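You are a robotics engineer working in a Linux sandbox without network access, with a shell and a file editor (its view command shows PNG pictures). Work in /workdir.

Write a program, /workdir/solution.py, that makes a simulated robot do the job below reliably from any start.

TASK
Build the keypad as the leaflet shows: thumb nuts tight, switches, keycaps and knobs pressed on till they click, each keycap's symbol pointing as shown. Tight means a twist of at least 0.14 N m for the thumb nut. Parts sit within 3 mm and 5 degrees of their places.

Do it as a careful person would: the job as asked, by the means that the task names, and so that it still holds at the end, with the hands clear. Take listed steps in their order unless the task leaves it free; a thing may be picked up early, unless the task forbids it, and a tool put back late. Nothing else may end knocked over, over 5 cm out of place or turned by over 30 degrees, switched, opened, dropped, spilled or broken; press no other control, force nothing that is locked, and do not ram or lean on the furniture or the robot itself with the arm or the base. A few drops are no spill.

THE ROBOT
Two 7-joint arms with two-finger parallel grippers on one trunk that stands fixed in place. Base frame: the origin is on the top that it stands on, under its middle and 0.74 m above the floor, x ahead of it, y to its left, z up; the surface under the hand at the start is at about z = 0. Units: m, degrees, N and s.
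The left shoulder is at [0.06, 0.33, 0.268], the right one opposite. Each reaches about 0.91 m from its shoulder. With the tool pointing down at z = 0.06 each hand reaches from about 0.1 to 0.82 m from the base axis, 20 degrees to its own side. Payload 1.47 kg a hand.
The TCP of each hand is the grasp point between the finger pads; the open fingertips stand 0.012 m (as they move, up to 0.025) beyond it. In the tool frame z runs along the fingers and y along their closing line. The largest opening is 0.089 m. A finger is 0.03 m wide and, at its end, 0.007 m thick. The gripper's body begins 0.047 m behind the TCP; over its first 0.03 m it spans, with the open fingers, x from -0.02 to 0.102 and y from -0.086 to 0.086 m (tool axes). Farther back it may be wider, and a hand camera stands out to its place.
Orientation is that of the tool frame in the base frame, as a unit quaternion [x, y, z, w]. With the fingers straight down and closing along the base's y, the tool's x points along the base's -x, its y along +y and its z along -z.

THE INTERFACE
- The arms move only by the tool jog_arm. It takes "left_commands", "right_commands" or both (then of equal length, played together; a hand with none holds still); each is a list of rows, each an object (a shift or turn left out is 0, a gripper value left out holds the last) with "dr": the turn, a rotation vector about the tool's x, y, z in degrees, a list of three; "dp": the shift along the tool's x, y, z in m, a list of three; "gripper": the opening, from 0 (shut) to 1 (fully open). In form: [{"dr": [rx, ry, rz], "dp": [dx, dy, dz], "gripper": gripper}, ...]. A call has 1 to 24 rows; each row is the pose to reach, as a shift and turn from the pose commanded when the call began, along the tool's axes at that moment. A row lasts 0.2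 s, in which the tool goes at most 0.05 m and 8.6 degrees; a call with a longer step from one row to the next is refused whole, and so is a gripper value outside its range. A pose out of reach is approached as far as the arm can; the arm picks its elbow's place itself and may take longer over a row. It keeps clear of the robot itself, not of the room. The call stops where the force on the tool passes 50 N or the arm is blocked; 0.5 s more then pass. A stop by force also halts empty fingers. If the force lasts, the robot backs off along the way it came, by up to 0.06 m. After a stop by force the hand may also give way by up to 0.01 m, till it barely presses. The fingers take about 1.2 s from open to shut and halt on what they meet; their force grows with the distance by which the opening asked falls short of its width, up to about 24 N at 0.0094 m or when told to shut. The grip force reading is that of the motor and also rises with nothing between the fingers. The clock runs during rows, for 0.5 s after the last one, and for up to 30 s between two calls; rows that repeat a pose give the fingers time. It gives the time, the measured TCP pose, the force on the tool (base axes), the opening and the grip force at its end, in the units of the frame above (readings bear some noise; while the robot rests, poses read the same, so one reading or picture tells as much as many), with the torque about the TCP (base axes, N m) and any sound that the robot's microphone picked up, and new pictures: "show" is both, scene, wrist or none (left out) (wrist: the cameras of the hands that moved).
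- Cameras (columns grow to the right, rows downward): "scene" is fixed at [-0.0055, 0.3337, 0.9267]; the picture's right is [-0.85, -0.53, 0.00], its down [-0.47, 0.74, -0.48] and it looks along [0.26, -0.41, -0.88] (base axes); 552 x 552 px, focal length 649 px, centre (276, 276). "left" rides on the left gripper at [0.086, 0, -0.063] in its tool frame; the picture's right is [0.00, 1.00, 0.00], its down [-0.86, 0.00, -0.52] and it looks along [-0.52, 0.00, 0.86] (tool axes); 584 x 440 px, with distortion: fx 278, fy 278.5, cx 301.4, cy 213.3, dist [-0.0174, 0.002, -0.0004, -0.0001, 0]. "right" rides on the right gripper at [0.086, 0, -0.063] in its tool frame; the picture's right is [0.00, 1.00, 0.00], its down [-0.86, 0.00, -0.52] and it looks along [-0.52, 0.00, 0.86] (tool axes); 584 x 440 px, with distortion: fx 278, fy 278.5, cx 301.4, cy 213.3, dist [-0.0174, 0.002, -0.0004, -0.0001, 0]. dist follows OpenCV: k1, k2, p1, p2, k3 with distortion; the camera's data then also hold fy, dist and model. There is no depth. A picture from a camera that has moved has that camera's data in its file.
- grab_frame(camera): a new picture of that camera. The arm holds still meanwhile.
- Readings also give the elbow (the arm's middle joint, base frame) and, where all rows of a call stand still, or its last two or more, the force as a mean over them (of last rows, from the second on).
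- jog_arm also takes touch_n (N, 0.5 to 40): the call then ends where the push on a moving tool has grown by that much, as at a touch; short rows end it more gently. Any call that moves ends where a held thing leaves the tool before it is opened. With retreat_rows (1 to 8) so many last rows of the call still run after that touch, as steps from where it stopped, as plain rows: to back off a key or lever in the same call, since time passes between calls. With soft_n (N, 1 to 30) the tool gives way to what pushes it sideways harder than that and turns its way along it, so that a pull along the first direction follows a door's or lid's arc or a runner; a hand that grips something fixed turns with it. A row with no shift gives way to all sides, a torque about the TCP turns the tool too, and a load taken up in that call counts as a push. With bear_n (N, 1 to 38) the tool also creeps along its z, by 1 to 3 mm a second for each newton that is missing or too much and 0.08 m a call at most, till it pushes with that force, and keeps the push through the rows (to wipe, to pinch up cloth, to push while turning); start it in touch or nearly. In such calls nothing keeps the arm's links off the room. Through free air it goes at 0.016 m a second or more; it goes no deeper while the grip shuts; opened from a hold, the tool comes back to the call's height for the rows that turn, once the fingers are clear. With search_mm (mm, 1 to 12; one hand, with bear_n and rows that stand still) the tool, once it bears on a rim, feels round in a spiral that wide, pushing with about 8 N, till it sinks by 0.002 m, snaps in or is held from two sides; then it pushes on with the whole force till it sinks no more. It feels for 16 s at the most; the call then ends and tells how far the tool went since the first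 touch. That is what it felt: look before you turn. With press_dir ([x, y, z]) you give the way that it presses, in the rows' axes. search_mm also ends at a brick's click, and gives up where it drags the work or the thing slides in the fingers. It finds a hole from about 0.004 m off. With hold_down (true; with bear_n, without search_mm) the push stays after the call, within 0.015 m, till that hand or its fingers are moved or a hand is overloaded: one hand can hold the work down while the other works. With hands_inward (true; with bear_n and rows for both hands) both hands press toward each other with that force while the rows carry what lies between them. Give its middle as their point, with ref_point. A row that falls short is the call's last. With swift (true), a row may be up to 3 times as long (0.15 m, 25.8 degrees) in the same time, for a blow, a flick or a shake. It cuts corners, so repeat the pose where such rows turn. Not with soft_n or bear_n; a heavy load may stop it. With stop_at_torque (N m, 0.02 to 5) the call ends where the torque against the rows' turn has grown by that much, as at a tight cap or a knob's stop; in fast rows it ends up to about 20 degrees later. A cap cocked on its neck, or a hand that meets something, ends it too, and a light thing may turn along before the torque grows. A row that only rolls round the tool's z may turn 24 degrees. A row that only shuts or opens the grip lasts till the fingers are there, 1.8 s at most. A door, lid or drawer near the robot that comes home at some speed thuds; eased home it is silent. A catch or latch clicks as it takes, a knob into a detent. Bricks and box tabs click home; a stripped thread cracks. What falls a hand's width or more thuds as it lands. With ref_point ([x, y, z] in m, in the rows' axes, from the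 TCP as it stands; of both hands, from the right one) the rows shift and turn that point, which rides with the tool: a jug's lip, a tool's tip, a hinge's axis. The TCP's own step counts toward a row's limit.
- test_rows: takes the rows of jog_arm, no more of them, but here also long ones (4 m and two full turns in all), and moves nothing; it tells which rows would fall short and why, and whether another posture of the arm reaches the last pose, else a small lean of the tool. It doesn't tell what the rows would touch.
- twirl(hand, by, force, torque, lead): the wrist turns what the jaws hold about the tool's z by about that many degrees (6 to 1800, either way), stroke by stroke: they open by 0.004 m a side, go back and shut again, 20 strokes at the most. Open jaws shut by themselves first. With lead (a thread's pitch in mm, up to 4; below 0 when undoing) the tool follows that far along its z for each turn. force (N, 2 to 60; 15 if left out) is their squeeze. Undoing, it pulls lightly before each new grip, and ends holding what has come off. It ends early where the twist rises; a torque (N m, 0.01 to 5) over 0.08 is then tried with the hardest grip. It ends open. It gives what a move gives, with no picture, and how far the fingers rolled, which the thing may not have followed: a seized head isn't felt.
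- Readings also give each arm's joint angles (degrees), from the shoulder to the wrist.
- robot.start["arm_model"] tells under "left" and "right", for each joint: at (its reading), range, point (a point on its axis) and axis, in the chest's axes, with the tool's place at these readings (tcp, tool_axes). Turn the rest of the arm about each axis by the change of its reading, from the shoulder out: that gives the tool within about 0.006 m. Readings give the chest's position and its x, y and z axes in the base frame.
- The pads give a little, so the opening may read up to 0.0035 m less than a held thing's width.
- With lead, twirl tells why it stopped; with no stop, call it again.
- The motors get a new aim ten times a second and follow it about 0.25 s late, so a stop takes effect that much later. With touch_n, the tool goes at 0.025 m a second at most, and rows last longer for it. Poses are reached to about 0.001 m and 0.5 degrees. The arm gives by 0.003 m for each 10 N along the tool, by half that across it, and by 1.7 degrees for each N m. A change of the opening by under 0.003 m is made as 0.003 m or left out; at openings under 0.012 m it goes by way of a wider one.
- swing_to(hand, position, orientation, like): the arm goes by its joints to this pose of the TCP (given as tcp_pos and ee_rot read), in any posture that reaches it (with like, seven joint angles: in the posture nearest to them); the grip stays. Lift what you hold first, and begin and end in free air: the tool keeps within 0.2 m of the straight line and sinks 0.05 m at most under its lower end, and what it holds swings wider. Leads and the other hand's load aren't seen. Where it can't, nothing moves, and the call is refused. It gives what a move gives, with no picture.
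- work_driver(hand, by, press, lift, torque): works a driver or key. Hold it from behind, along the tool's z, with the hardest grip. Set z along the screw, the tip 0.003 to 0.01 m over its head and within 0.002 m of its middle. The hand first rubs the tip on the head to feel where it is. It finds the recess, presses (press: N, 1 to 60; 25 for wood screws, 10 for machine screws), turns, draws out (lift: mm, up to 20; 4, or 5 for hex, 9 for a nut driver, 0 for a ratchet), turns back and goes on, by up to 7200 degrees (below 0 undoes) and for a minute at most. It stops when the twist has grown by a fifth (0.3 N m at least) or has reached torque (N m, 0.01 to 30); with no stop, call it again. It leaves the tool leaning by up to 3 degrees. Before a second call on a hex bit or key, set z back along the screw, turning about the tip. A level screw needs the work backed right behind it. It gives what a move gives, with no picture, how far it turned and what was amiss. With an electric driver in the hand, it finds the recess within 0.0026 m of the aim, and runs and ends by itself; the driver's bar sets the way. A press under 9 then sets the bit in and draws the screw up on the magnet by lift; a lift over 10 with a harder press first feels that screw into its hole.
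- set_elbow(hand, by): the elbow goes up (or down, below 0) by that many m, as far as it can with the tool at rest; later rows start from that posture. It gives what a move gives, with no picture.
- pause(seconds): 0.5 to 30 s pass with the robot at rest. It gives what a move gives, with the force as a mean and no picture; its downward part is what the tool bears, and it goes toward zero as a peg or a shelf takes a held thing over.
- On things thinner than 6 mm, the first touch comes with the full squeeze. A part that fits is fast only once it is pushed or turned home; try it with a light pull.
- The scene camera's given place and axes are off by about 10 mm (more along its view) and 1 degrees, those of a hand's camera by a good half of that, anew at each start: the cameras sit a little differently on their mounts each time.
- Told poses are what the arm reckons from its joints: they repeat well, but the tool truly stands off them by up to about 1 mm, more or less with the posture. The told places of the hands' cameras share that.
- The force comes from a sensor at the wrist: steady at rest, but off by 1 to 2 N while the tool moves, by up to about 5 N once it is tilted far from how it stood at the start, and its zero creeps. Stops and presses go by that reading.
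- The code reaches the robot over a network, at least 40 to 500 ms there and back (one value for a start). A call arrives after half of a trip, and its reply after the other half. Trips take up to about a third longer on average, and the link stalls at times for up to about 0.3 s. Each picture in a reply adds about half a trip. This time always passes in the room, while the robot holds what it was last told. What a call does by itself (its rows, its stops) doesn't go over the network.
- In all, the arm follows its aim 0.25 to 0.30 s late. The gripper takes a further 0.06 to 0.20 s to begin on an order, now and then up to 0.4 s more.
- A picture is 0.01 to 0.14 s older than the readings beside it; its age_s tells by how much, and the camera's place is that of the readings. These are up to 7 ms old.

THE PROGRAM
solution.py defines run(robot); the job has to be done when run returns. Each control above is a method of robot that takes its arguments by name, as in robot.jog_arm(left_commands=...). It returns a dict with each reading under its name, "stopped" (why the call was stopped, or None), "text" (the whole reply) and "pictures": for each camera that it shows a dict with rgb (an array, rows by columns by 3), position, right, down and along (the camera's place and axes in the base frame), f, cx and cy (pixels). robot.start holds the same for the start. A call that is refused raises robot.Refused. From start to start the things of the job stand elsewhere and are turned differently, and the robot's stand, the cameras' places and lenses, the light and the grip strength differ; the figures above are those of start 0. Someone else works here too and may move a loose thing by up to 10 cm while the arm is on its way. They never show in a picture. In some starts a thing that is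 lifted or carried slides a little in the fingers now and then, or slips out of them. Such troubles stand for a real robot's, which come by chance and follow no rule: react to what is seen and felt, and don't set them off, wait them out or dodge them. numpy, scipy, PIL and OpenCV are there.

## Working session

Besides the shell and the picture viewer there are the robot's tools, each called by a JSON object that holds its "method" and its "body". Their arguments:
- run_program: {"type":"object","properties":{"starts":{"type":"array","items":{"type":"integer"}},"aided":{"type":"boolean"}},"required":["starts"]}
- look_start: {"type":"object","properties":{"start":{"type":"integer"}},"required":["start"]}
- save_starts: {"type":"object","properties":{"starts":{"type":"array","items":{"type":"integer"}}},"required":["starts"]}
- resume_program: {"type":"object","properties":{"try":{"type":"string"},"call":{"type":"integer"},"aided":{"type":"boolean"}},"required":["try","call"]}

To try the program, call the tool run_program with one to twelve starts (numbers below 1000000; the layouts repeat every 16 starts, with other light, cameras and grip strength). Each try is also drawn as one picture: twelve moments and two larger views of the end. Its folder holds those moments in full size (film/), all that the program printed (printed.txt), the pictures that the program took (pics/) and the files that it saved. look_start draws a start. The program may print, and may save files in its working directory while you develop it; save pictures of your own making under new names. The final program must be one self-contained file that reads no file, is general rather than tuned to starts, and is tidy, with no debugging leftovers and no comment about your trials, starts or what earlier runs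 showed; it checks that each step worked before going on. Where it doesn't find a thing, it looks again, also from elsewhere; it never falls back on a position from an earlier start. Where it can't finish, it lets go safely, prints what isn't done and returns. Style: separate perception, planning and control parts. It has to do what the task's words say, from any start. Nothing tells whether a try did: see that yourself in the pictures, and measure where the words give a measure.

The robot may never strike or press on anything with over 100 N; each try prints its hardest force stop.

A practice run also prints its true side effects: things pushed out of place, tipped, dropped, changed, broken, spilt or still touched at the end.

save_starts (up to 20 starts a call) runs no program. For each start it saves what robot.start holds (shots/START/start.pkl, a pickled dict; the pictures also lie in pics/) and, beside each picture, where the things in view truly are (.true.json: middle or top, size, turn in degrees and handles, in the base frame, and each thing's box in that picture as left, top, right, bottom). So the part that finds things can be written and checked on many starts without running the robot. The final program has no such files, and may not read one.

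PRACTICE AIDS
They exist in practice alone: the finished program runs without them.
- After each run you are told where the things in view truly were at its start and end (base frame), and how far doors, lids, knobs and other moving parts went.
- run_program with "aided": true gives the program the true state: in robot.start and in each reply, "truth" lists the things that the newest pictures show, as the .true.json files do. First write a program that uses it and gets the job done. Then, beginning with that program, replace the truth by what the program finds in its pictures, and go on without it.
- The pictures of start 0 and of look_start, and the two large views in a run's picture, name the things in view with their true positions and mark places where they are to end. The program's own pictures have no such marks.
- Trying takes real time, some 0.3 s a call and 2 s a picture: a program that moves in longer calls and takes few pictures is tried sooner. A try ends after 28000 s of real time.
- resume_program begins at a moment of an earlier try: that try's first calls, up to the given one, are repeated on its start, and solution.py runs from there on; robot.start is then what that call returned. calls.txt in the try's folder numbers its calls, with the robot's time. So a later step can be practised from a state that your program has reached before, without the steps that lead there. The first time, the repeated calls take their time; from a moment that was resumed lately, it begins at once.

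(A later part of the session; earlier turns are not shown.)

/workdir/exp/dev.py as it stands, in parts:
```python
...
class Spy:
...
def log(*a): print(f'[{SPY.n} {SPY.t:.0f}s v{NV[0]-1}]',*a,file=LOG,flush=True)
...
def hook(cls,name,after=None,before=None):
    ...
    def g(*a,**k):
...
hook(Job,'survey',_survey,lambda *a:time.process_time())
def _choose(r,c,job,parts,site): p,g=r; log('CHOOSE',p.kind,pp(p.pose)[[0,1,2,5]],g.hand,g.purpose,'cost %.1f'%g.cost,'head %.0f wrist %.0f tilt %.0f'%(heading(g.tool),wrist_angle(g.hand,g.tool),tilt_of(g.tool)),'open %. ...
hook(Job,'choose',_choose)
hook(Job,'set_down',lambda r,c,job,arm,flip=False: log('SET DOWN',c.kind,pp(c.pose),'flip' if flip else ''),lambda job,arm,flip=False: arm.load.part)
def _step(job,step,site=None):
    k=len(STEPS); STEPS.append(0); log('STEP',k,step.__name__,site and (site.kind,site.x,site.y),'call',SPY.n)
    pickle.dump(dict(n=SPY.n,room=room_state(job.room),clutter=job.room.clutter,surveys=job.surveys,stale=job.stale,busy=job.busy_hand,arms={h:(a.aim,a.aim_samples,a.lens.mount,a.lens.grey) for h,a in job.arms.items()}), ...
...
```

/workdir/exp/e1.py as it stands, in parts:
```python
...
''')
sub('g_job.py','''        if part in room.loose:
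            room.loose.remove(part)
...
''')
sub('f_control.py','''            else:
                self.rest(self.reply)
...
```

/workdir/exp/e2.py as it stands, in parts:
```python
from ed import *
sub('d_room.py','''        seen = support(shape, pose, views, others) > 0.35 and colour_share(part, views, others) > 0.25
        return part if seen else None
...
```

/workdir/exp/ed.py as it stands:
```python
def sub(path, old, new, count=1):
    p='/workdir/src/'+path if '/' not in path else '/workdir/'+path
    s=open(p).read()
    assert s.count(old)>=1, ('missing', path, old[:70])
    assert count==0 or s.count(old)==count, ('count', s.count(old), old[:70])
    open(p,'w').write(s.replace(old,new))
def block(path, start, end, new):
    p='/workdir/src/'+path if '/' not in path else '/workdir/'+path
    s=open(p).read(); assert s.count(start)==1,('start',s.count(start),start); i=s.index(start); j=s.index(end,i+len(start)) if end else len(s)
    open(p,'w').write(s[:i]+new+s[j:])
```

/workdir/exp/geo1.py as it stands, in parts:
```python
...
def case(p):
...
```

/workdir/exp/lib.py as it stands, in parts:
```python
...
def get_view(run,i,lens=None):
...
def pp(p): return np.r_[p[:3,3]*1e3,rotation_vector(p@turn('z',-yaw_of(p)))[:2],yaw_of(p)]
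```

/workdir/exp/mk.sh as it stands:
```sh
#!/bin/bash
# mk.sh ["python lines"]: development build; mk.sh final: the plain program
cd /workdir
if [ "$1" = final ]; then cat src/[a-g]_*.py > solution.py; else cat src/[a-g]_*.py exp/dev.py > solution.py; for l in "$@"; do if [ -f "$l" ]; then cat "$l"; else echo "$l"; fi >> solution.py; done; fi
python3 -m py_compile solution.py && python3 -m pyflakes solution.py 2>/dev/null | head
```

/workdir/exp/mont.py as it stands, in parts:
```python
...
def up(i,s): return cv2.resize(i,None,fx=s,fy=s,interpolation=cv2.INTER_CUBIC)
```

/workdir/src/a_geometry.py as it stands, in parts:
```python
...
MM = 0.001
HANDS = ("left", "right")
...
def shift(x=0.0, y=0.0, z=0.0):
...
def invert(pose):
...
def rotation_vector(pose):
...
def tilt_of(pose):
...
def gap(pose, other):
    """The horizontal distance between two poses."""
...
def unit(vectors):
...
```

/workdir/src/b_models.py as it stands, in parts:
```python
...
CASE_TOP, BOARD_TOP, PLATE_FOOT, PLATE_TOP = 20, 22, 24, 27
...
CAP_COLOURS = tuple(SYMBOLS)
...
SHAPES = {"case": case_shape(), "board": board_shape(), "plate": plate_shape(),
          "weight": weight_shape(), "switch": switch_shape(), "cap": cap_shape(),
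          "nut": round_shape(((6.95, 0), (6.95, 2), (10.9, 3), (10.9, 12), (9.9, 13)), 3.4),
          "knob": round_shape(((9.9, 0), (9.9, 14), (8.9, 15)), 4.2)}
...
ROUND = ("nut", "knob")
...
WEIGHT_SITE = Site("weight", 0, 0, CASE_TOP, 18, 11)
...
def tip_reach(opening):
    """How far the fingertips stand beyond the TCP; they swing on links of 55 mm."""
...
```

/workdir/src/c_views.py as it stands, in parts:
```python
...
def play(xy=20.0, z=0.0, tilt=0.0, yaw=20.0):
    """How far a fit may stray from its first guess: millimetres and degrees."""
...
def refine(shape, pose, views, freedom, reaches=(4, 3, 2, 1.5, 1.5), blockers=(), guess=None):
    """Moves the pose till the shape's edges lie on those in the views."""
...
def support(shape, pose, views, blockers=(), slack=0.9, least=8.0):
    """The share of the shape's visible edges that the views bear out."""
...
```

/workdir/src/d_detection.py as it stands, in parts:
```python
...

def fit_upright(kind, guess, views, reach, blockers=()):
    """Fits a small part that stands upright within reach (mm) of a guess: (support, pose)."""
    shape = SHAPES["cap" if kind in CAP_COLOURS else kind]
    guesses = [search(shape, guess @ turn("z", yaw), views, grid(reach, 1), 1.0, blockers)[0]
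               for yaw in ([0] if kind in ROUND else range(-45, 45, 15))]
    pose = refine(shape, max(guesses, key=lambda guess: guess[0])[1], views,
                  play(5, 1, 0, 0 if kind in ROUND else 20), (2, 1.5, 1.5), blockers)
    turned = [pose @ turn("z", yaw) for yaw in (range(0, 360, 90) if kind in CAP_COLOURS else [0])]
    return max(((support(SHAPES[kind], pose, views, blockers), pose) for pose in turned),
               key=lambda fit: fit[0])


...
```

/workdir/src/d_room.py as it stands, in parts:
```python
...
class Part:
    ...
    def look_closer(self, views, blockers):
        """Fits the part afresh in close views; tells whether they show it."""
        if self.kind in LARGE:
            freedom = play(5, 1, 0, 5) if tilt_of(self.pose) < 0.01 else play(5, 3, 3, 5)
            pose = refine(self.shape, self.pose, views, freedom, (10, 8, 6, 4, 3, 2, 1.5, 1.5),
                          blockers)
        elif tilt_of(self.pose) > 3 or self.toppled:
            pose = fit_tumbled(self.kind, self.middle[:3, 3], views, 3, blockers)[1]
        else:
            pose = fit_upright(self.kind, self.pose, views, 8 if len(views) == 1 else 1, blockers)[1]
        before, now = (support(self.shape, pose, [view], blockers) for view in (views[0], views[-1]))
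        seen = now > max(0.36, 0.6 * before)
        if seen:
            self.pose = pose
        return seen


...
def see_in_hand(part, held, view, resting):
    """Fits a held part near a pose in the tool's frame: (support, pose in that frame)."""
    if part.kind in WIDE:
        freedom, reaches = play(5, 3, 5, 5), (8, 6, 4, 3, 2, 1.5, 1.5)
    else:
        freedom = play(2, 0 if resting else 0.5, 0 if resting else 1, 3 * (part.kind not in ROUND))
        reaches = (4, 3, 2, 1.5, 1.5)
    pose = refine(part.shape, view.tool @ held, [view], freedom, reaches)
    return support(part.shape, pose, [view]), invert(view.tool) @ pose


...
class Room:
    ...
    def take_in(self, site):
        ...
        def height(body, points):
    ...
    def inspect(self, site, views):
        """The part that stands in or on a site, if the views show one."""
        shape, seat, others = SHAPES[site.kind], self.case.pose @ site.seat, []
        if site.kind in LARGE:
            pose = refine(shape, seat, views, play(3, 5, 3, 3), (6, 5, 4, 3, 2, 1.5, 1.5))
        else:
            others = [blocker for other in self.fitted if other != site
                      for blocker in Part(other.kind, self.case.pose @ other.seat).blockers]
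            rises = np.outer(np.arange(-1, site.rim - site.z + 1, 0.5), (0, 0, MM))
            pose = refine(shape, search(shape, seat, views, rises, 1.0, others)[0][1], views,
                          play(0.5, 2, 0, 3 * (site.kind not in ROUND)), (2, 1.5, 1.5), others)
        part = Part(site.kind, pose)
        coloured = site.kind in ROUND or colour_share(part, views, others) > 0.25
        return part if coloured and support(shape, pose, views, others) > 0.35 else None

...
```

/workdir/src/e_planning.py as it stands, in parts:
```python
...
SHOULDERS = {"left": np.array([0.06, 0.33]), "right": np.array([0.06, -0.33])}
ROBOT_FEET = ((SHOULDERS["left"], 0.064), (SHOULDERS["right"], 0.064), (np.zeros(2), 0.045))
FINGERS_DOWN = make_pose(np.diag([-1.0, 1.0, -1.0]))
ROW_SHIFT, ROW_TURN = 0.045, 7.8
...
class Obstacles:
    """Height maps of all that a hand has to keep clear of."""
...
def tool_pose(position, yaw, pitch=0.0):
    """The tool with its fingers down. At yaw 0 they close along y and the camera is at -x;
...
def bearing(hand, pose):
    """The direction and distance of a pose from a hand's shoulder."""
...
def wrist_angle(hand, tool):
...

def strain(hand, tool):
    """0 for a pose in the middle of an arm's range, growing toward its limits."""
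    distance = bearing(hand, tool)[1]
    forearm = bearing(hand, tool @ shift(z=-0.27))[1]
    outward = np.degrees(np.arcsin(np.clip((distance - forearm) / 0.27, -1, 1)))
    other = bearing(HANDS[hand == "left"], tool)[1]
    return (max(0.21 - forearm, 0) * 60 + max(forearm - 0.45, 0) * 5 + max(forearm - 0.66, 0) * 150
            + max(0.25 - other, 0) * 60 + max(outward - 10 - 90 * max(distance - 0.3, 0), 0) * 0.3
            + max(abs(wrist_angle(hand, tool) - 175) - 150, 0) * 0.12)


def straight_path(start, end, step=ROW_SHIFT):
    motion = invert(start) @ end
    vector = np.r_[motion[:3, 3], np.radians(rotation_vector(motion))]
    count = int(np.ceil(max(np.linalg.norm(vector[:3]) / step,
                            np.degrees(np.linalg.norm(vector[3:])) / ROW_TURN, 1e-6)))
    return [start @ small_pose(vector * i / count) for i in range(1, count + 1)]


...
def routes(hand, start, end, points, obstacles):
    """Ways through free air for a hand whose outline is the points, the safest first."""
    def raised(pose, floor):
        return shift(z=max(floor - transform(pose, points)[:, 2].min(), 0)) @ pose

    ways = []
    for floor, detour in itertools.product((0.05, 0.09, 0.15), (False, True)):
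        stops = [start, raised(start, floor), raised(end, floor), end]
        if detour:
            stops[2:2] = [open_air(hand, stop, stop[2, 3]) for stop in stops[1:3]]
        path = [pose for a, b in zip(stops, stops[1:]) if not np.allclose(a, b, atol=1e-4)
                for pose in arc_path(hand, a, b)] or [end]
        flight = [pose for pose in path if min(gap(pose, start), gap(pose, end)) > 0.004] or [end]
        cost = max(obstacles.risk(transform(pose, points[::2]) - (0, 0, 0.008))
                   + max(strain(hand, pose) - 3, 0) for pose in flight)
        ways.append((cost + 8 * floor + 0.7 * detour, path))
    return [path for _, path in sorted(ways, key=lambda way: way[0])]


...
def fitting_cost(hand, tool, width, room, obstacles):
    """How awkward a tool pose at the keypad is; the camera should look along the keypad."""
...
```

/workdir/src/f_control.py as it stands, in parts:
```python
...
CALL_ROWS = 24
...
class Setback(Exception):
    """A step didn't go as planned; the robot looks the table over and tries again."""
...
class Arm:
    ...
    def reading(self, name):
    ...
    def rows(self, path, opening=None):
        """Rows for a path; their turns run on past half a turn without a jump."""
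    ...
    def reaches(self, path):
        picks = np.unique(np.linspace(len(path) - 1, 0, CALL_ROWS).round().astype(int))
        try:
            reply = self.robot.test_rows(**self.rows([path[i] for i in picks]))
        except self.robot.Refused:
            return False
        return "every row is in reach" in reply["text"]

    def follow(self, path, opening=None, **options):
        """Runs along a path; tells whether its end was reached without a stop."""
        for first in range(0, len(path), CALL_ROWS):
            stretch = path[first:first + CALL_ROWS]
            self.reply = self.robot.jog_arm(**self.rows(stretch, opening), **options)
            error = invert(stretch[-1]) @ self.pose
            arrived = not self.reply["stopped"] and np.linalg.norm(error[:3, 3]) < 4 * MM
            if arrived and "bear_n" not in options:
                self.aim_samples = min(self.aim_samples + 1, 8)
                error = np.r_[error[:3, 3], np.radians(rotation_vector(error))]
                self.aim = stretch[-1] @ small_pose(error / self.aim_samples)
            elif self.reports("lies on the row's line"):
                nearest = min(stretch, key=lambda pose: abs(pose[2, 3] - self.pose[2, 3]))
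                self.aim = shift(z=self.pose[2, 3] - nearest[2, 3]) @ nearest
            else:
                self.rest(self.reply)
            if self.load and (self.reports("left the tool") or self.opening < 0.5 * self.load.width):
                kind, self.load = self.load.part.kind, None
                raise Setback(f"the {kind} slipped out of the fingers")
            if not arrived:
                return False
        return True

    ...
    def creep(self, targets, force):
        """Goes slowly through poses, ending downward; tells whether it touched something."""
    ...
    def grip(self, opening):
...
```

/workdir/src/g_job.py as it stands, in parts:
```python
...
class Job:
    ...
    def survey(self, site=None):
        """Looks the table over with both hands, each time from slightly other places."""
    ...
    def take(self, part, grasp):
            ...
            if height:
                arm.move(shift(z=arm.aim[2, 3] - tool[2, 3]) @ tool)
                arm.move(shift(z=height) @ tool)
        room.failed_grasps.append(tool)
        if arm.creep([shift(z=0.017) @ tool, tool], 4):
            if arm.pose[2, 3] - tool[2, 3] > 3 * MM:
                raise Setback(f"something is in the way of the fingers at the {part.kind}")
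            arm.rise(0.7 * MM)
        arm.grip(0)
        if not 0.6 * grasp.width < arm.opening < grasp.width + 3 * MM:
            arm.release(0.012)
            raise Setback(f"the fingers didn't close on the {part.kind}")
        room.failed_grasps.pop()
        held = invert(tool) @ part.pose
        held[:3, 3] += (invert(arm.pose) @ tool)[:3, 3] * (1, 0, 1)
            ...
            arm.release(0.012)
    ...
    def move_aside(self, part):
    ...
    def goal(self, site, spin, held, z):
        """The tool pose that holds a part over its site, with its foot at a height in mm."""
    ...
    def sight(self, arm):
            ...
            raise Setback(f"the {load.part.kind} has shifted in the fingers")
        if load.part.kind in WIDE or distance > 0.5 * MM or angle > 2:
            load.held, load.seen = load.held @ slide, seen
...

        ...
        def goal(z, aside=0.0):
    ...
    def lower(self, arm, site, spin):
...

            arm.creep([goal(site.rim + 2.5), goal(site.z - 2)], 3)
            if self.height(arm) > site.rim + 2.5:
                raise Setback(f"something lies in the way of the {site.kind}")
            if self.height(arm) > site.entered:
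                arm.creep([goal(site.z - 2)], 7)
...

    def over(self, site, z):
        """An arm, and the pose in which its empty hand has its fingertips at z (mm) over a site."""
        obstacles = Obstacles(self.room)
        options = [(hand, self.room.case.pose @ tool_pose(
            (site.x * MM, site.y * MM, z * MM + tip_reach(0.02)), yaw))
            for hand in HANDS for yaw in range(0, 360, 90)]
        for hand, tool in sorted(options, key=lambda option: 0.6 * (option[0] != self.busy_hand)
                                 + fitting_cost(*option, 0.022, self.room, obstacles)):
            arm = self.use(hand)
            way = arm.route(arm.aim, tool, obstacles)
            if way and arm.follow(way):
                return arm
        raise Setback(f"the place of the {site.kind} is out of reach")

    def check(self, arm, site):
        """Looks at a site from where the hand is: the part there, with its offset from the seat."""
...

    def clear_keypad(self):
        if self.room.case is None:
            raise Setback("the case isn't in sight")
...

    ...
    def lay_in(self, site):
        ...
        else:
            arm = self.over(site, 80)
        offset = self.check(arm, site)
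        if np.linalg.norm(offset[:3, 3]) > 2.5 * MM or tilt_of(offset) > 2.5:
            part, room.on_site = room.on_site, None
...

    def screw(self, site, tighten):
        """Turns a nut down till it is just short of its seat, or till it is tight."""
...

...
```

View /workdir/v/a.png

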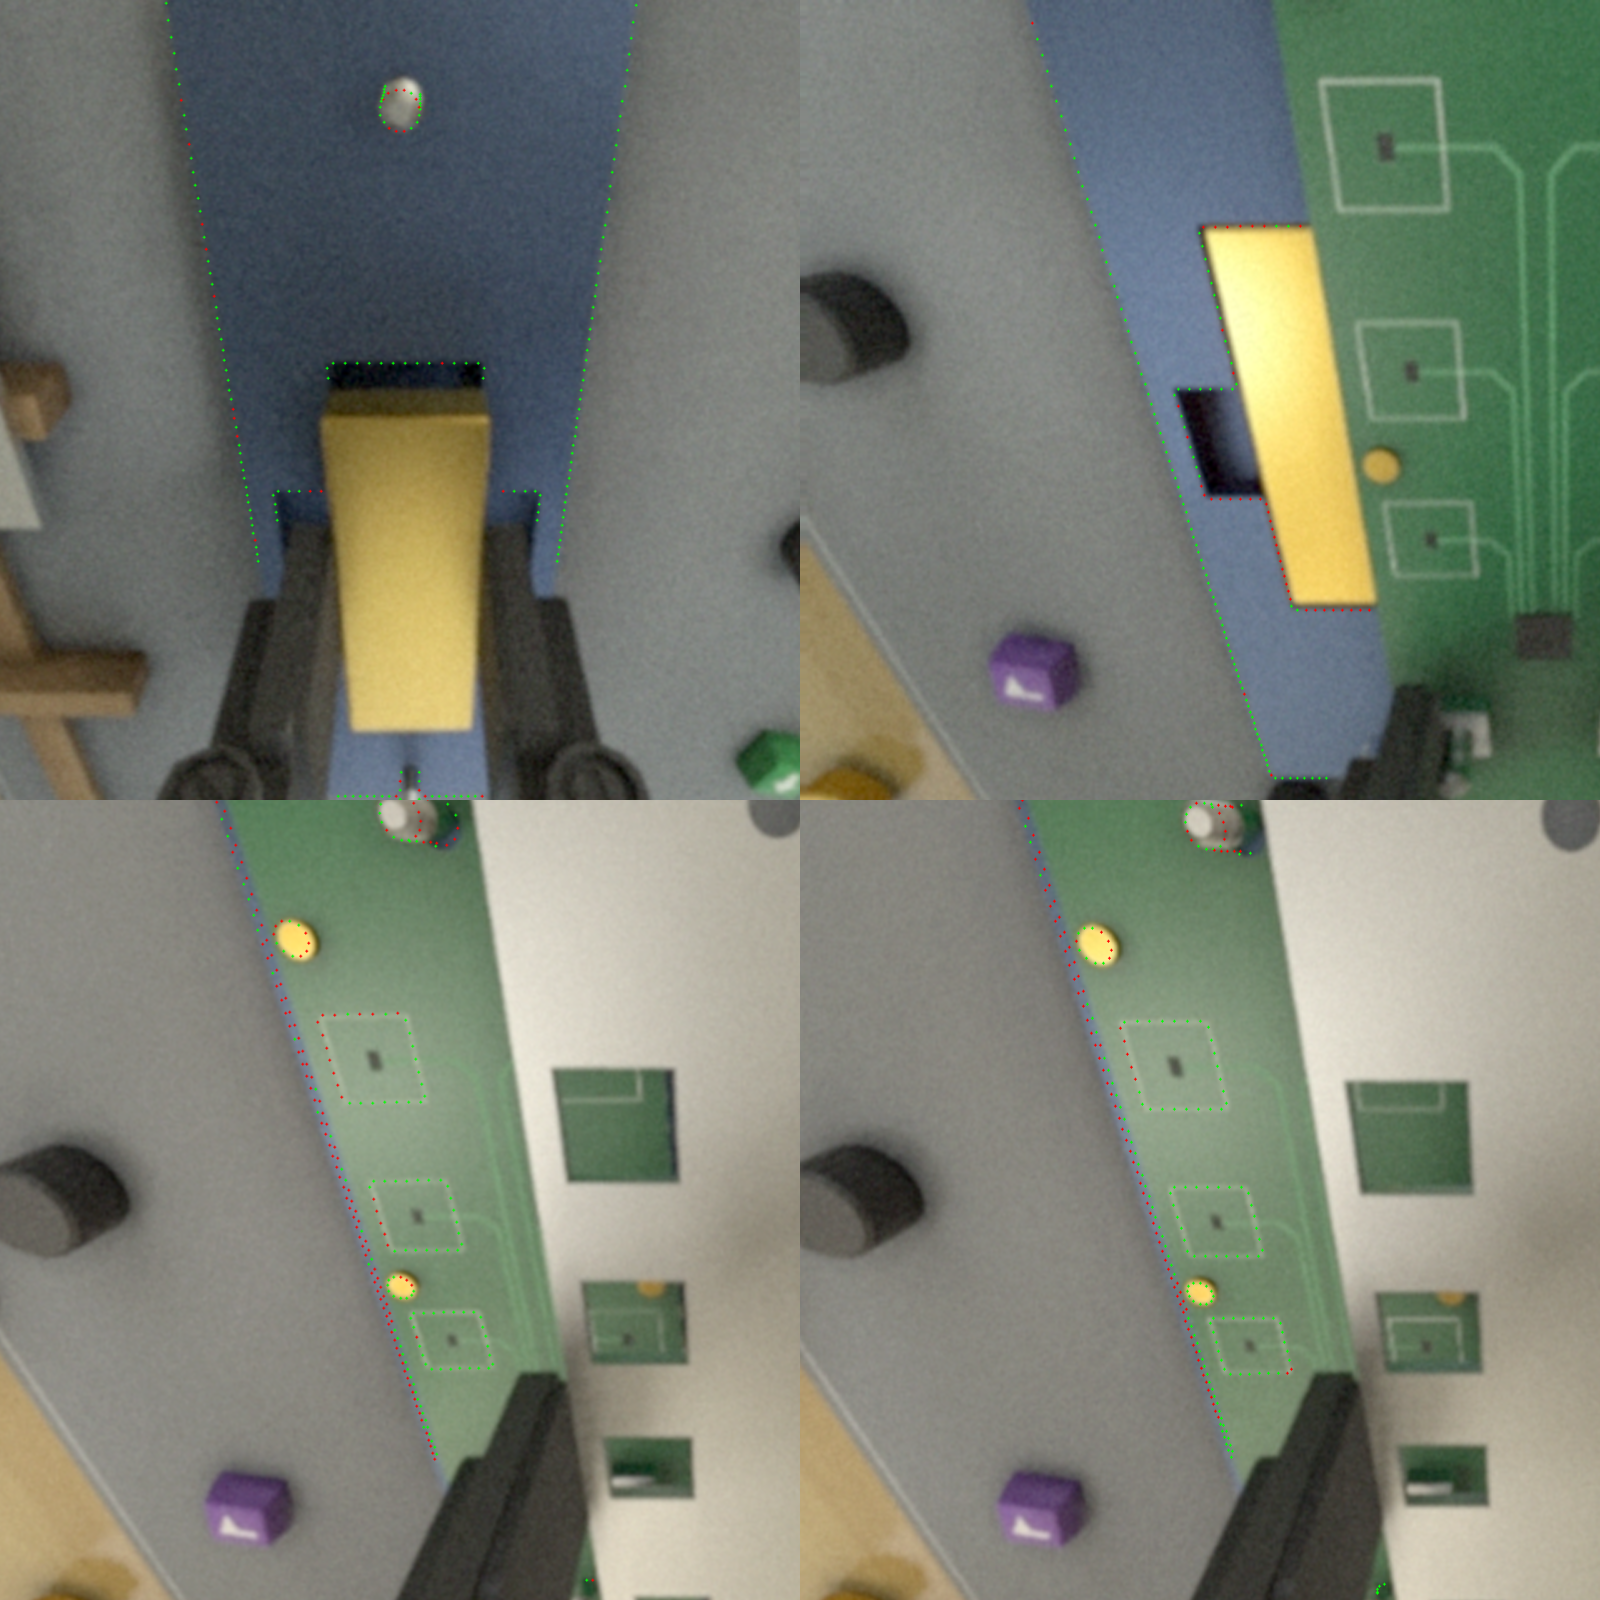

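```bash
cd /workdir
cat > exp/e3.py <<'EOF'
from ed import *
block('e_planning.py','def strain(','def straight_path','''def stretch(hand, tool):
    """How far the wrist joint is from the shoulder, with the elbow straight up."""
    flange = (tool @ shift(z=-0.247))[:3, 3] - (*SHOULDERS[hand], SHOULDER_HEIGHT)
    outward = unit(flange * (1, 1, 0))
    return np.linalg.norm(flange - 0.076 * unit(outward - outward @ tool[:3, 2] * tool[:3, 2]))


def strain(hand, tool):
    """0 for a pose in the middle of an arm's range, growing toward its limits."""
    distance, span = bearing(hand, tool)[1], stretch(hand, tool)
    forearm = bearing(hand, tool @ shift(z=-0.27))[1]
    outward = np.degrees(np.arcsin(np.clip((distance - forearm) / 0.27, -1, 1)))
    other = bearing(HANDS[hand == "left"], tool)[1]
    return (20 * (span < LEAST_STRETCH + 0.004) + max(0.16 - span, 0) * 50
            + max(span - 0.38, 0) * 5 + max(span - 0.59, 0) * 150 + max(0.25 - other, 0) * 60
            + max(outward - 10 - 90 * max(distance - 0.3, 0), 0) * 0.3
            + max(abs(wrist_angle(hand, tool) - 175) - 150, 0) * 0.12)


''')
sub('e_planning.py','FINGERS_DOWN = ','''SHOULDER_HEIGHT = 0.268
LEAST_STRETCH = 0.13  # Folded tighter than this, an arm swings its elbow down to the table.
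FINGERS_DOWN = ''')
sub('f_control.py','''        picks = np.unique(''','''        if min(stretch(self.hand, pose) for pose in path) < LEAST_STRETCH:
            return False
        picks = np.unique(''')
sub('f_control.py','''            stretch = path[first:first + CALL_ROWS]
            self.reply = self.robot.jog_arm(**self.rows(stretch, opening), **options)
            error = invert(stretch[-1]) @ self.pose''','''            leg = path[first:first + CALL_ROWS]
            self.reply = self.robot.jog_arm(**self.rows(leg, opening), **options)
            error = invert(leg[-1]) @ self.pose''')
sub('f_control.py','self.aim = stretch[-1] @','self.aim = leg[-1] @')
sub('f_control.py','nearest = min(stretch,','nearest = min(leg,')
sub('d_detection.py','''def fit_upright(kind, guess, views, reach, blockers=()):
    """Fits a small part that stands upright within reach (mm) of a guess: (support, pose)."""
    shape = SHAPES["cap" if kind in CAP_COLOURS else kind]
''','''def settle(pose):
    """A level part's pose, and its play in height: hardly any if it lies on the table."""
    return (shift(z=-pose[2, 3]) @ pose, 0.05) if abs(pose[2, 3]) < 2.5 * MM else (pose, 1.0)


def fit_upright(kind, guess, views, reach, blockers=()):
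    """Fits a small part that stands upright within reach (mm) of a guess: (support, pose)."""
    shape = SHAPES["cap" if kind in CAP_COLOURS else kind]
    guess, rise = settle(guess)
''')
sub('d_detection.py','play(5, 1, 0, 0 if kind in ROUND else 20)','play(5, rise, 0, 0 if kind in ROUND else 20)')
sub('d_room.py','''            freedom = play(5, 1, 0, 5) if tilt_of(self.pose) < 0.01 else play(5, 3, 3, 5)
            pose = refine(self.shape, self.pose, views, freedom, (10, 8, 6, 4, 3, 2, 1.5, 1.5),
                          blockers)
''','''            level = tilt_of(self.pose) < 0.01
            pose, rise = settle(self.pose) if level else (self.pose, 3)
            pose = refine(self.shape, pose, views, play(5, rise, 3 * (not level), 5),
                          (10, 8, 6, 4, 3, 2, 1.5, 1.5), blockers)
''')
sub('d_room.py','''        freedom = play(2, 0 if resting else 0.5, 0 if resting else 1, 3 * (part.kind not in ROUND))
        reaches = (4, 3, 2, 1.5, 1.5)
''','''        yaw = 3 * (part.kind not in ROUND)
        freedom = play(2, 0, 0, yaw) if resting else play(0.03, 2, 1, yaw)
        reaches = (4, 3, 2, 1.5, 1.5)
''')
sub('d_room.py','''            pose = refine(shape, seat, views, play(3, 5, 3, 3), (6, 5, 4, 3, 2, 1.5, 1.5))
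''','''            seated, askew = (refine(shape, seat, views, freedom, (6, 5, 4, 3, 2, 1.5, 1.5))
                             for freedom in (play(3, 0.05, 0, 3), play(3, 5, 3, 3)))
            home = support(shape, seated, views) > 0.8 * support(shape, askew, views)
            pose = seated if home else askew
''')
sub('g_job.py','distance > 0.5 * MM or angle > 2:','distance > 0.7 * MM or angle > 2.5:')
sub('g_job.py','''            arm.creep([goal(site.rim + 2.5), goal(site.z - 2)], 3)
''','''            arm.creep([goal(site.rim + 2.5), goal(site.z - 2)], 2 if site is WEIGHT_SITE else 3)
''')
sub('g_job.py','if self.height(arm) > site.entered:','if self.height(arm) > site.entered and site is not WEIGHT_SITE:')
EOF
cd exp && python3 e3.py && cat > t11.py <<'EOF'
from lib import *
for run,I in (('024_start2',(20,39,63)),('024_start1',(20,)),('022_start1',(20,)),('022_start10',(20,))):
  for i in I:
    v=get_view(run,i); room=v.room; seat=room.case.pose@WEIGHT_SITE.seat; shape=SHAPES['weight']
    P=[refine(shape, seat, [v], freedom, (6, 5, 4, 3, 2, 1.5, 1.5)) for freedom in (play(3, 0.05, 0, 3), play(3, 5, 3, 3))]
    print(run,i,[(round(support(shape,p,[v]),2),pp(invert(seat)@p)) for p in P])
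EOF
python3 t11.py
```

```text
024_start2 20 [(np.float64(0.79), array([-0.86, -0.68,  0.  ,  0.  , -0.  ,  0.17])), (np.float64(0.88), array([ 0.27, -0.15,  0.6 ,  4.23, -3.47,  0.24]))]
024_start2 39 [(np.float64(0.63), array([ 0.29,  0.8 ,  0.01, -0.  , -0.  , -0.38])), (np.float64(0.88), array([  1.81,   0.99,   5.3 ,   0.15, -10.14,  -0.06]))]
024_start2 63 [(np.float64(0.72), array([ 0.02, -0.28, -0.02,  0.  , -0.  ,  0.6 ])), (np.float64(0.9), array([-2.71, -0.41, -4.96,  1.25,  2.55,  0.  ]))]
024_start1 20 [(np.float64(0.86), array([ 0.39,  0.34, -0.01,  0.  , -0.  ,  0.29])), (np.float64(0.86), array([-0.15,  0.37, -0.84,  0.28,  0.32,  0.25]))]
022_start1 20 [(np.float64(0.87), array([ 0.03, -0.56, -0.  ,  0.  ,  0.  , -0.27])), (np.float64(0.88), array([-0.87, -0.5 , -1.37,  0.32,  0.92, -0.29]))]
022_start10 20 [(np.float64(0.88), array([-0.63, -0.07, -0.  , -0.  , -0.  ,  0.18])), (np.float64(0.88), array([-0.14, -0.1 , -0.82, -0.14, -0.72,  0.19]))]
```

```bash
cd /workdir && cat > exp/e4.py <<'EOF'
from ed import *
sub('d_room.py','''            seated, askew = (refine(shape, seat, views, freedom, (6, 5, 4, 3, 2, 1.5, 1.5))
                             for freedom in (play(3, 0.05, 0, 3), play(3, 5, 3, 3)))
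            home = support(shape, seated, views) > 0.8 * support(shape, askew, views)
            pose = seated if home else askew
''','''            pose = refine(shape, seat, views, play(3, 5, 3, 3), (6, 5, 4, 3, 2, 1.5, 1.5))
''')
block('g_job.py','    def clear_keypad(self','    def clear_keypad(self'[:0]+'        if self.room.case is None','''    def feel_top(self, arm, lowest):
        """Shuts the empty fingers and lets them down; gives the height (mm) at which they touch."""
        def tips():
            return (arm.pose[2, 3] - tip_reach(0) - self.room.case.pose[2, 3]) / MM

        arm.grip(0)
        arm.creep([shift(z=(lowest - tips()) * MM) @ arm.aim], 3)
        return tips()

    def lies_flat(self, arm, site):
        """Whether a large part is home; the weight looks too much like its pocket, and is felt."""
        if site is not WEIGHT_SITE:
            offset = self.check(arm, site)
            return np.linalg.norm(offset[:3, 3]) < 2.5 * MM and tilt_of(offset) < 2
        arm = self.over(site, 38)
        top = self.feel_top(arm, CASE_TOP - 5)
        arm.rise()
        return abs(top - CASE_TOP) < 2.4

    def clear_keypad(self):
''')
block('g_job.py','        offset = self.check(arm, site)\n        if np.linalg.norm(offset[:3, 3]) > 2.5','    def screw','''        if not self.lies_flat(arm, site):
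            self.survey(site)
            if room.on_site:
                part, room.on_site = room.on_site, None
                room.loose.append(part)
                self.move_aside(part)
            raise Setback(f"the {site.kind} didn't lie flat in its place")
        room.take_in(site)

''')
sub('g_job.py','''            arm.grip(0)
            arm.creep([shift(z=-0.03) @ arm.pose], 3)
''','''            self.feel_top(arm, site.z)
''')
sub('g_job.py','''    def over(self, site, z):
        """An arm, and the pose in which its empty hand has its fingertips at z (mm) over a site."""
        obstacles = Obstacles(self.room)
        options = [(hand, self.room.case.pose @ tool_pose(
            (site.x * MM, site.y * MM, z * MM + tip_reach(0.02)), yaw))
            for hand in HANDS for yaw in range(0, 360, 90)]
        for hand, tool in sorted(options, key=lambda option: 0.6 * (option[0] != self.busy_hand)
                                 + fitting_cost(*option, 0.022, self.room, obstacles)):
''','''    def over(self, site, z):
        """Takes an empty hand over a site, with its fingertips at z (mm); gives its arm."""
        def cost(option):
            hand, tool = option
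            return (fitting_cost(hand, tool, 0.022, self.room, obstacles)
                    + (hand != self.busy_hand)
                    + abs(wrist_angle(hand, tool) - wrist_angle(hand, self.arms[hand].aim)) / 300)

        obstacles = Obstacles(self.room)
        options = [(hand, self.room.case.pose @ tool_pose(
            (site.x * MM, site.y * MM, z * MM + tip_reach(0.02)), yaw))
            for hand in HANDS for yaw in range(0, 360, 90)]
        for hand, tool in sorted(options, key=cost):
''')
sub('e_planning.py','''    ways = []
    for floor, detour''','''    if gap(start, end) < 3 * MM and np.linalg.norm(rotation_vector(invert(start) @ end)) < 3:
        return [straight_path(start, end)]
    ways = []
    for floor, detour''')
sub('exp/dev.py',"log('  short',re.sub(r'row [\\d, ]+ \\(','(',re.sub(r'\\s+',' ',r['text']))[:130])","log('  short',re.sub(r'hand would fall short: row [\\d, ]+ \\(| \\(1 is at the shoulder\\)','',re.sub(r'\\s+',' ',r['text']))[:80])")
sub('exp/dev.py',"def _step(job","hook(Job,'feel_top',lambda r,c,*a: log('  top %.1f'%r))\ndef _step(job")
sub('exp/dev.py',"'J',job.arms[g.hand].reading('joint angles'))","'span %.3f'%stretch(g.hand,g.tool))")
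EOF
cd exp && python3 e4.py && cd .. && exp/mk.sh "ATTEMPTS=4"
```

```text
(no output)
```

{"method": "run_program", "body": {"starts": [10,1,2], "aided": true}}

```text
start 10: the program ran to its end; ended at 1481 s after 996 calls; force stops 1, the hardest at 50 N; side effects: none; picture: runs/027_start10/film.png
truly, at the start (base frame, m): keypad case middle [0.304, -0.13, 0.017], turned -89.0 degrees; brass weight middle [0.341, 0.097, 0.005], turned 5.0 degrees; circuit board middle [0.161, 0.061, 0.01], turned -126.0 degrees; switch plate middle [0.435, -0.205, 0.016], turned -90.0 degrees; thumb nut middle [0.219, -0.315, 0.007], turned -77.0 degrees; thumb nut middle [0.197, -0.084, 0.007], turned -128.0 degrees; key switch middle [0.306, -0.304, 0.008], turned -48.0 degrees; key switch middle [0.374, -0.072, 0.008], turned -44.0 degrees; key switch middle [0.264, 0.062, 0.008], turned -88.0 degrees; key switch middle [0.29, 0.018, 0.008], turned -114.0 degrees; key switch middle [0.104, 0.198, 0.008], turned 161.0 degrees; key switch middle [0.267, 0.152, 0.008], turned 1.0 degrees; red keycap middle [0.433, -0.404, 0.006], turned 35.0 degrees; green keycap middle [0.145, -0.195, 0.006], turned 129.0 degrees; yellow keycap middle [0.358, -0.34, 0.006], turned -61.0 degrees; white keycap middle [0.199, -0.406, 0.006], turned 21.0 degrees
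truly, at the end (base frame, m): keypad case middle [0.297, -0.121, 0.017], turned -86.0 degrees; circuit board middle [0.297, -0.121, 0.029], turned -86.0 degrees; switch plate middle [0.297, -0.121, 0.025], turned -86.0 degrees; thumb nut middle [0.302, -0.205, 0.033], turned -73.0 degrees; thumb nut middle [0.291, -0.037, 0.033], turned -152.0 degrees; key switch middle [0.311, -0.067, 0.029], turned 4.0 degrees; key switch middle [0.277, -0.098, 0.029], turned -86.0 degrees; key switch middle [0.276, -0.07, 0.029], turned -86.0 degrees; key switch middle [0.279, -0.126, 0.029], turned 94.0 degrees; key switch middle [0.315, -0.123, 0.029], turned 4.0 degrees; red keycap middle [0.311, -0.067, 0.039], turned -84.0 degrees; green keycap middle [0.313, -0.095, 0.039], turned -86.0 degrees; yellow keycap middle [0.315, -0.123, 0.039], turned -86.0 degrees; white keycap middle [0.276, -0.07, 0.039], turned -85.0 degrees; blue keycap middle [0.277, -0.098, 0.039], turned -86.0 degrees; purple keycap middle [0.279, -0.126, 0.039], turned -86.0 degrees
Trying again, as the nut slipped out of the fingers.
Trying again, as the keypad isn't where it was.
Trying again, as the switch isn't where it was.
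Trying again, as the yellow isn't where it was.
The keypad is built.

start 1: the program ran to its end; ended at 1837 s after 1108 calls; force stops 0; side effects: none; picture: runs/027_start1/film.png
truly, at the start (base frame, m): keypad case middle [0.349, -0.055, 0.017], turned -90.0 degrees; brass weight middle [0.136, 0.133, 0.005], turned 129.0 degrees; circuit board middle [0.35, 0.186, 0.01], turned 32.0 degrees; switch plate middle [0.452, -0.149, 0.016], turned -91.0 degrees; thumb nut middle [0.171, -0.182, 0.007], turned -31.0 degrees; thumb nut middle [0.115, -0.184, 0.007], turned 94.0 degrees; key switch middle [0.209, -0.004, 0.008], turned 88.0 degrees; key switch middle [0.085, -0.001, 0.008], turned 20.0 degrees; key switch middle [0.089, 0.206, 0.008], turned 60.0 degrees; key switch middle [0.122, -0.139, 0.008], turned -74.0 degrees; key switch middle [0.162, 0.023, 0.008], turned 57.0 degrees; key switch middle [0.206, 0.093, 0.008], turned -30.0 degrees; red keycap middle [0.074, -0.185, 0.006], turned 25.0 degrees; green keycap middle [0.236, 0.054, 0.006], turned 71.0 degrees; yellow keycap middle [0.354, -0.345, 0.006], turned 15.0 degrees; white keycap middle [0.205, -0.055, 0.006], turned 165.0 degrees
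truly, at the end (base frame, m): keypad case middle [0.346, -0.055, 0.017], turned -92.0 degrees; circuit board middle [0.346, -0.055, 0.029], turned -91.0 degrees; switch plate middle [0.346, -0.055, 0.025], turned -92.0 degrees; thumb nut middle [0.348, 0.029, 0.033], turned -141.0 degrees; thumb nut middle [0.344, -0.139, 0.033], turned 24.0 degrees; red keycap middle [0.365, -0.004, 0.039], turned -91.0 degrees; green keycap middle [0.365, -0.032, 0.039], turned -91.0 degrees; yellow keycap middle [0.364, -0.06, 0.039], turned -92.0 degrees; white keycap middle [0.329, -0.003, 0.039], turned -92.0 degrees; blue keycap middle [0.329, -0.031, 0.039], turned -92.0 degrees; purple keycap middle [0.328, -0.059, 0.039], turned -92.0 degrees; dial knob middle [0.227, -0.127, 0.01], turned 49.0 degrees; dial knob middle [0.361, -0.099, 0.036], turned -3.0 degrees; teal block middle [0.362, -0.497, 0.043], turned -90.0 degrees; orange block middle [0.296, -0.497, 0.03], turned -90.0 degrees; teal block middle [0.362, -0.564, 0.043], turned -90.0 degrees
Trying again, as the green isn't where it was.
Trying again, as the white isn't where it was.
Trying again, as the knob slipped out of the fingers.
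Trying again, as the arm was stopped on a short move.
Trying again, as the arm was stopped on a short move.
Trying again, as the arm was stopped on a short move.
Trying again, as the knob isn't where it was.
Not done: a knob

start 2: the program ran to its end; ended at 1005 s after 527 calls; force stops 0; side effects: none; picture: runs/027_start2/film.png
truly, at the start (base frame, m): keypad case middle [0.283, -0.031, 0.017], turned -88.0 degrees; brass weight middle [0.391, 0.22, 0.005], turned 35.0 degrees; circuit board middle [0.439, -0.032, 0.023], turned 107.0 degrees; switch plate middle [0.46, -0.198, 0.016], turned -86.0 degrees; thumb nut middle [0.251, -0.272, 0.007], turned 58.0 degrees; thumb nut middle [0.13, -0.222, 0.007], turned -114.0 degrees; key switch middle [0.193, 0.232, 0.008], turned 176.0 degrees; key switch middle [0.126, 0.212, 0.008], turned -13.0 degrees; key switch middle [0.264, 0.314, 0.008], turned 53.0 degrees; key switch middle [0.222, 0.039, 0.008], turned -99.0 degrees; key switch middle [0.125, -0.034, 0.008], turned -94.0 degrees; key switch middle [0.344, 0.052, 0.008], turned 179.0 degrees; red keycap middle [0.144, -0.095, 0.006], turned -6.0 degrees; green keycap middle [0.237, -0.323, 0.006], turned 56.0 degrees; yellow keycap middle [0.289, -0.201, 0.006], turned -13.0 degrees; white keycap middle [0.288, -0.338, 0.006], turned -77.0 degrees
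truly, at the end (base frame, m): keypad case middle [0.282, -0.03, 0.017], turned -88.0 degrees; circuit board middle [0.283, -0.029, 0.03], turned -88.0 degrees; switch plate middle [0.282, -0.029, 0.025], turned -88.0 degrees; thumb nut middle [0.279, 0.054, 0.034], turned -11.0 degrees; thumb nut middle [0.13, -0.222, 0.007], turned -114.0 degrees; key switch middle [0.193, 0.232, 0.008], turned 176.0 degrees; key switch middle [0.126, 0.212, 0.008], turned -13.0 degrees; key switch middle [0.264, 0.314, 0.008], turned 53.0 degrees; key switch middle [0.222, 0.039, 0.008], turned -99.0 degrees; key switch middle [0.125, -0.034, 0.008], turned -94.0 degrees; key switch middle [0.344, 0.052, 0.008], turned 179.0 degrees; red keycap middle [0.144, -0.095, 0.006], turned -6.0 degrees; green keycap middle [0.237, -0.323, 0.006], turned 56.0 degrees; yellow keycap middle [0.289, -0.201, 0.006], turned -13.0 degrees; white keycap middle [0.288, -0.338, 0.006], turned -77.0 degrees; blue keycap middle [0.199, 0.145, 0.006], turned -63.0 degrees
Trying again, as the weight doesn't find its way in.
Trying again, as the arm was stopped on a short move.
Trying again, as the arm was stopped on a short move.
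Trying again, as the arm was stopped on a short move.
Trying again, as the arm was stopped on a short move.
Not done: a thumb nut, tightening the thumb nuts, a switch, a switch, a switch, a switch, a switch, a switch, a red keycap, a green keycap, a yellow keycap, a white keycap, a blue keycap, a purple keycap, a knob, a knob
```

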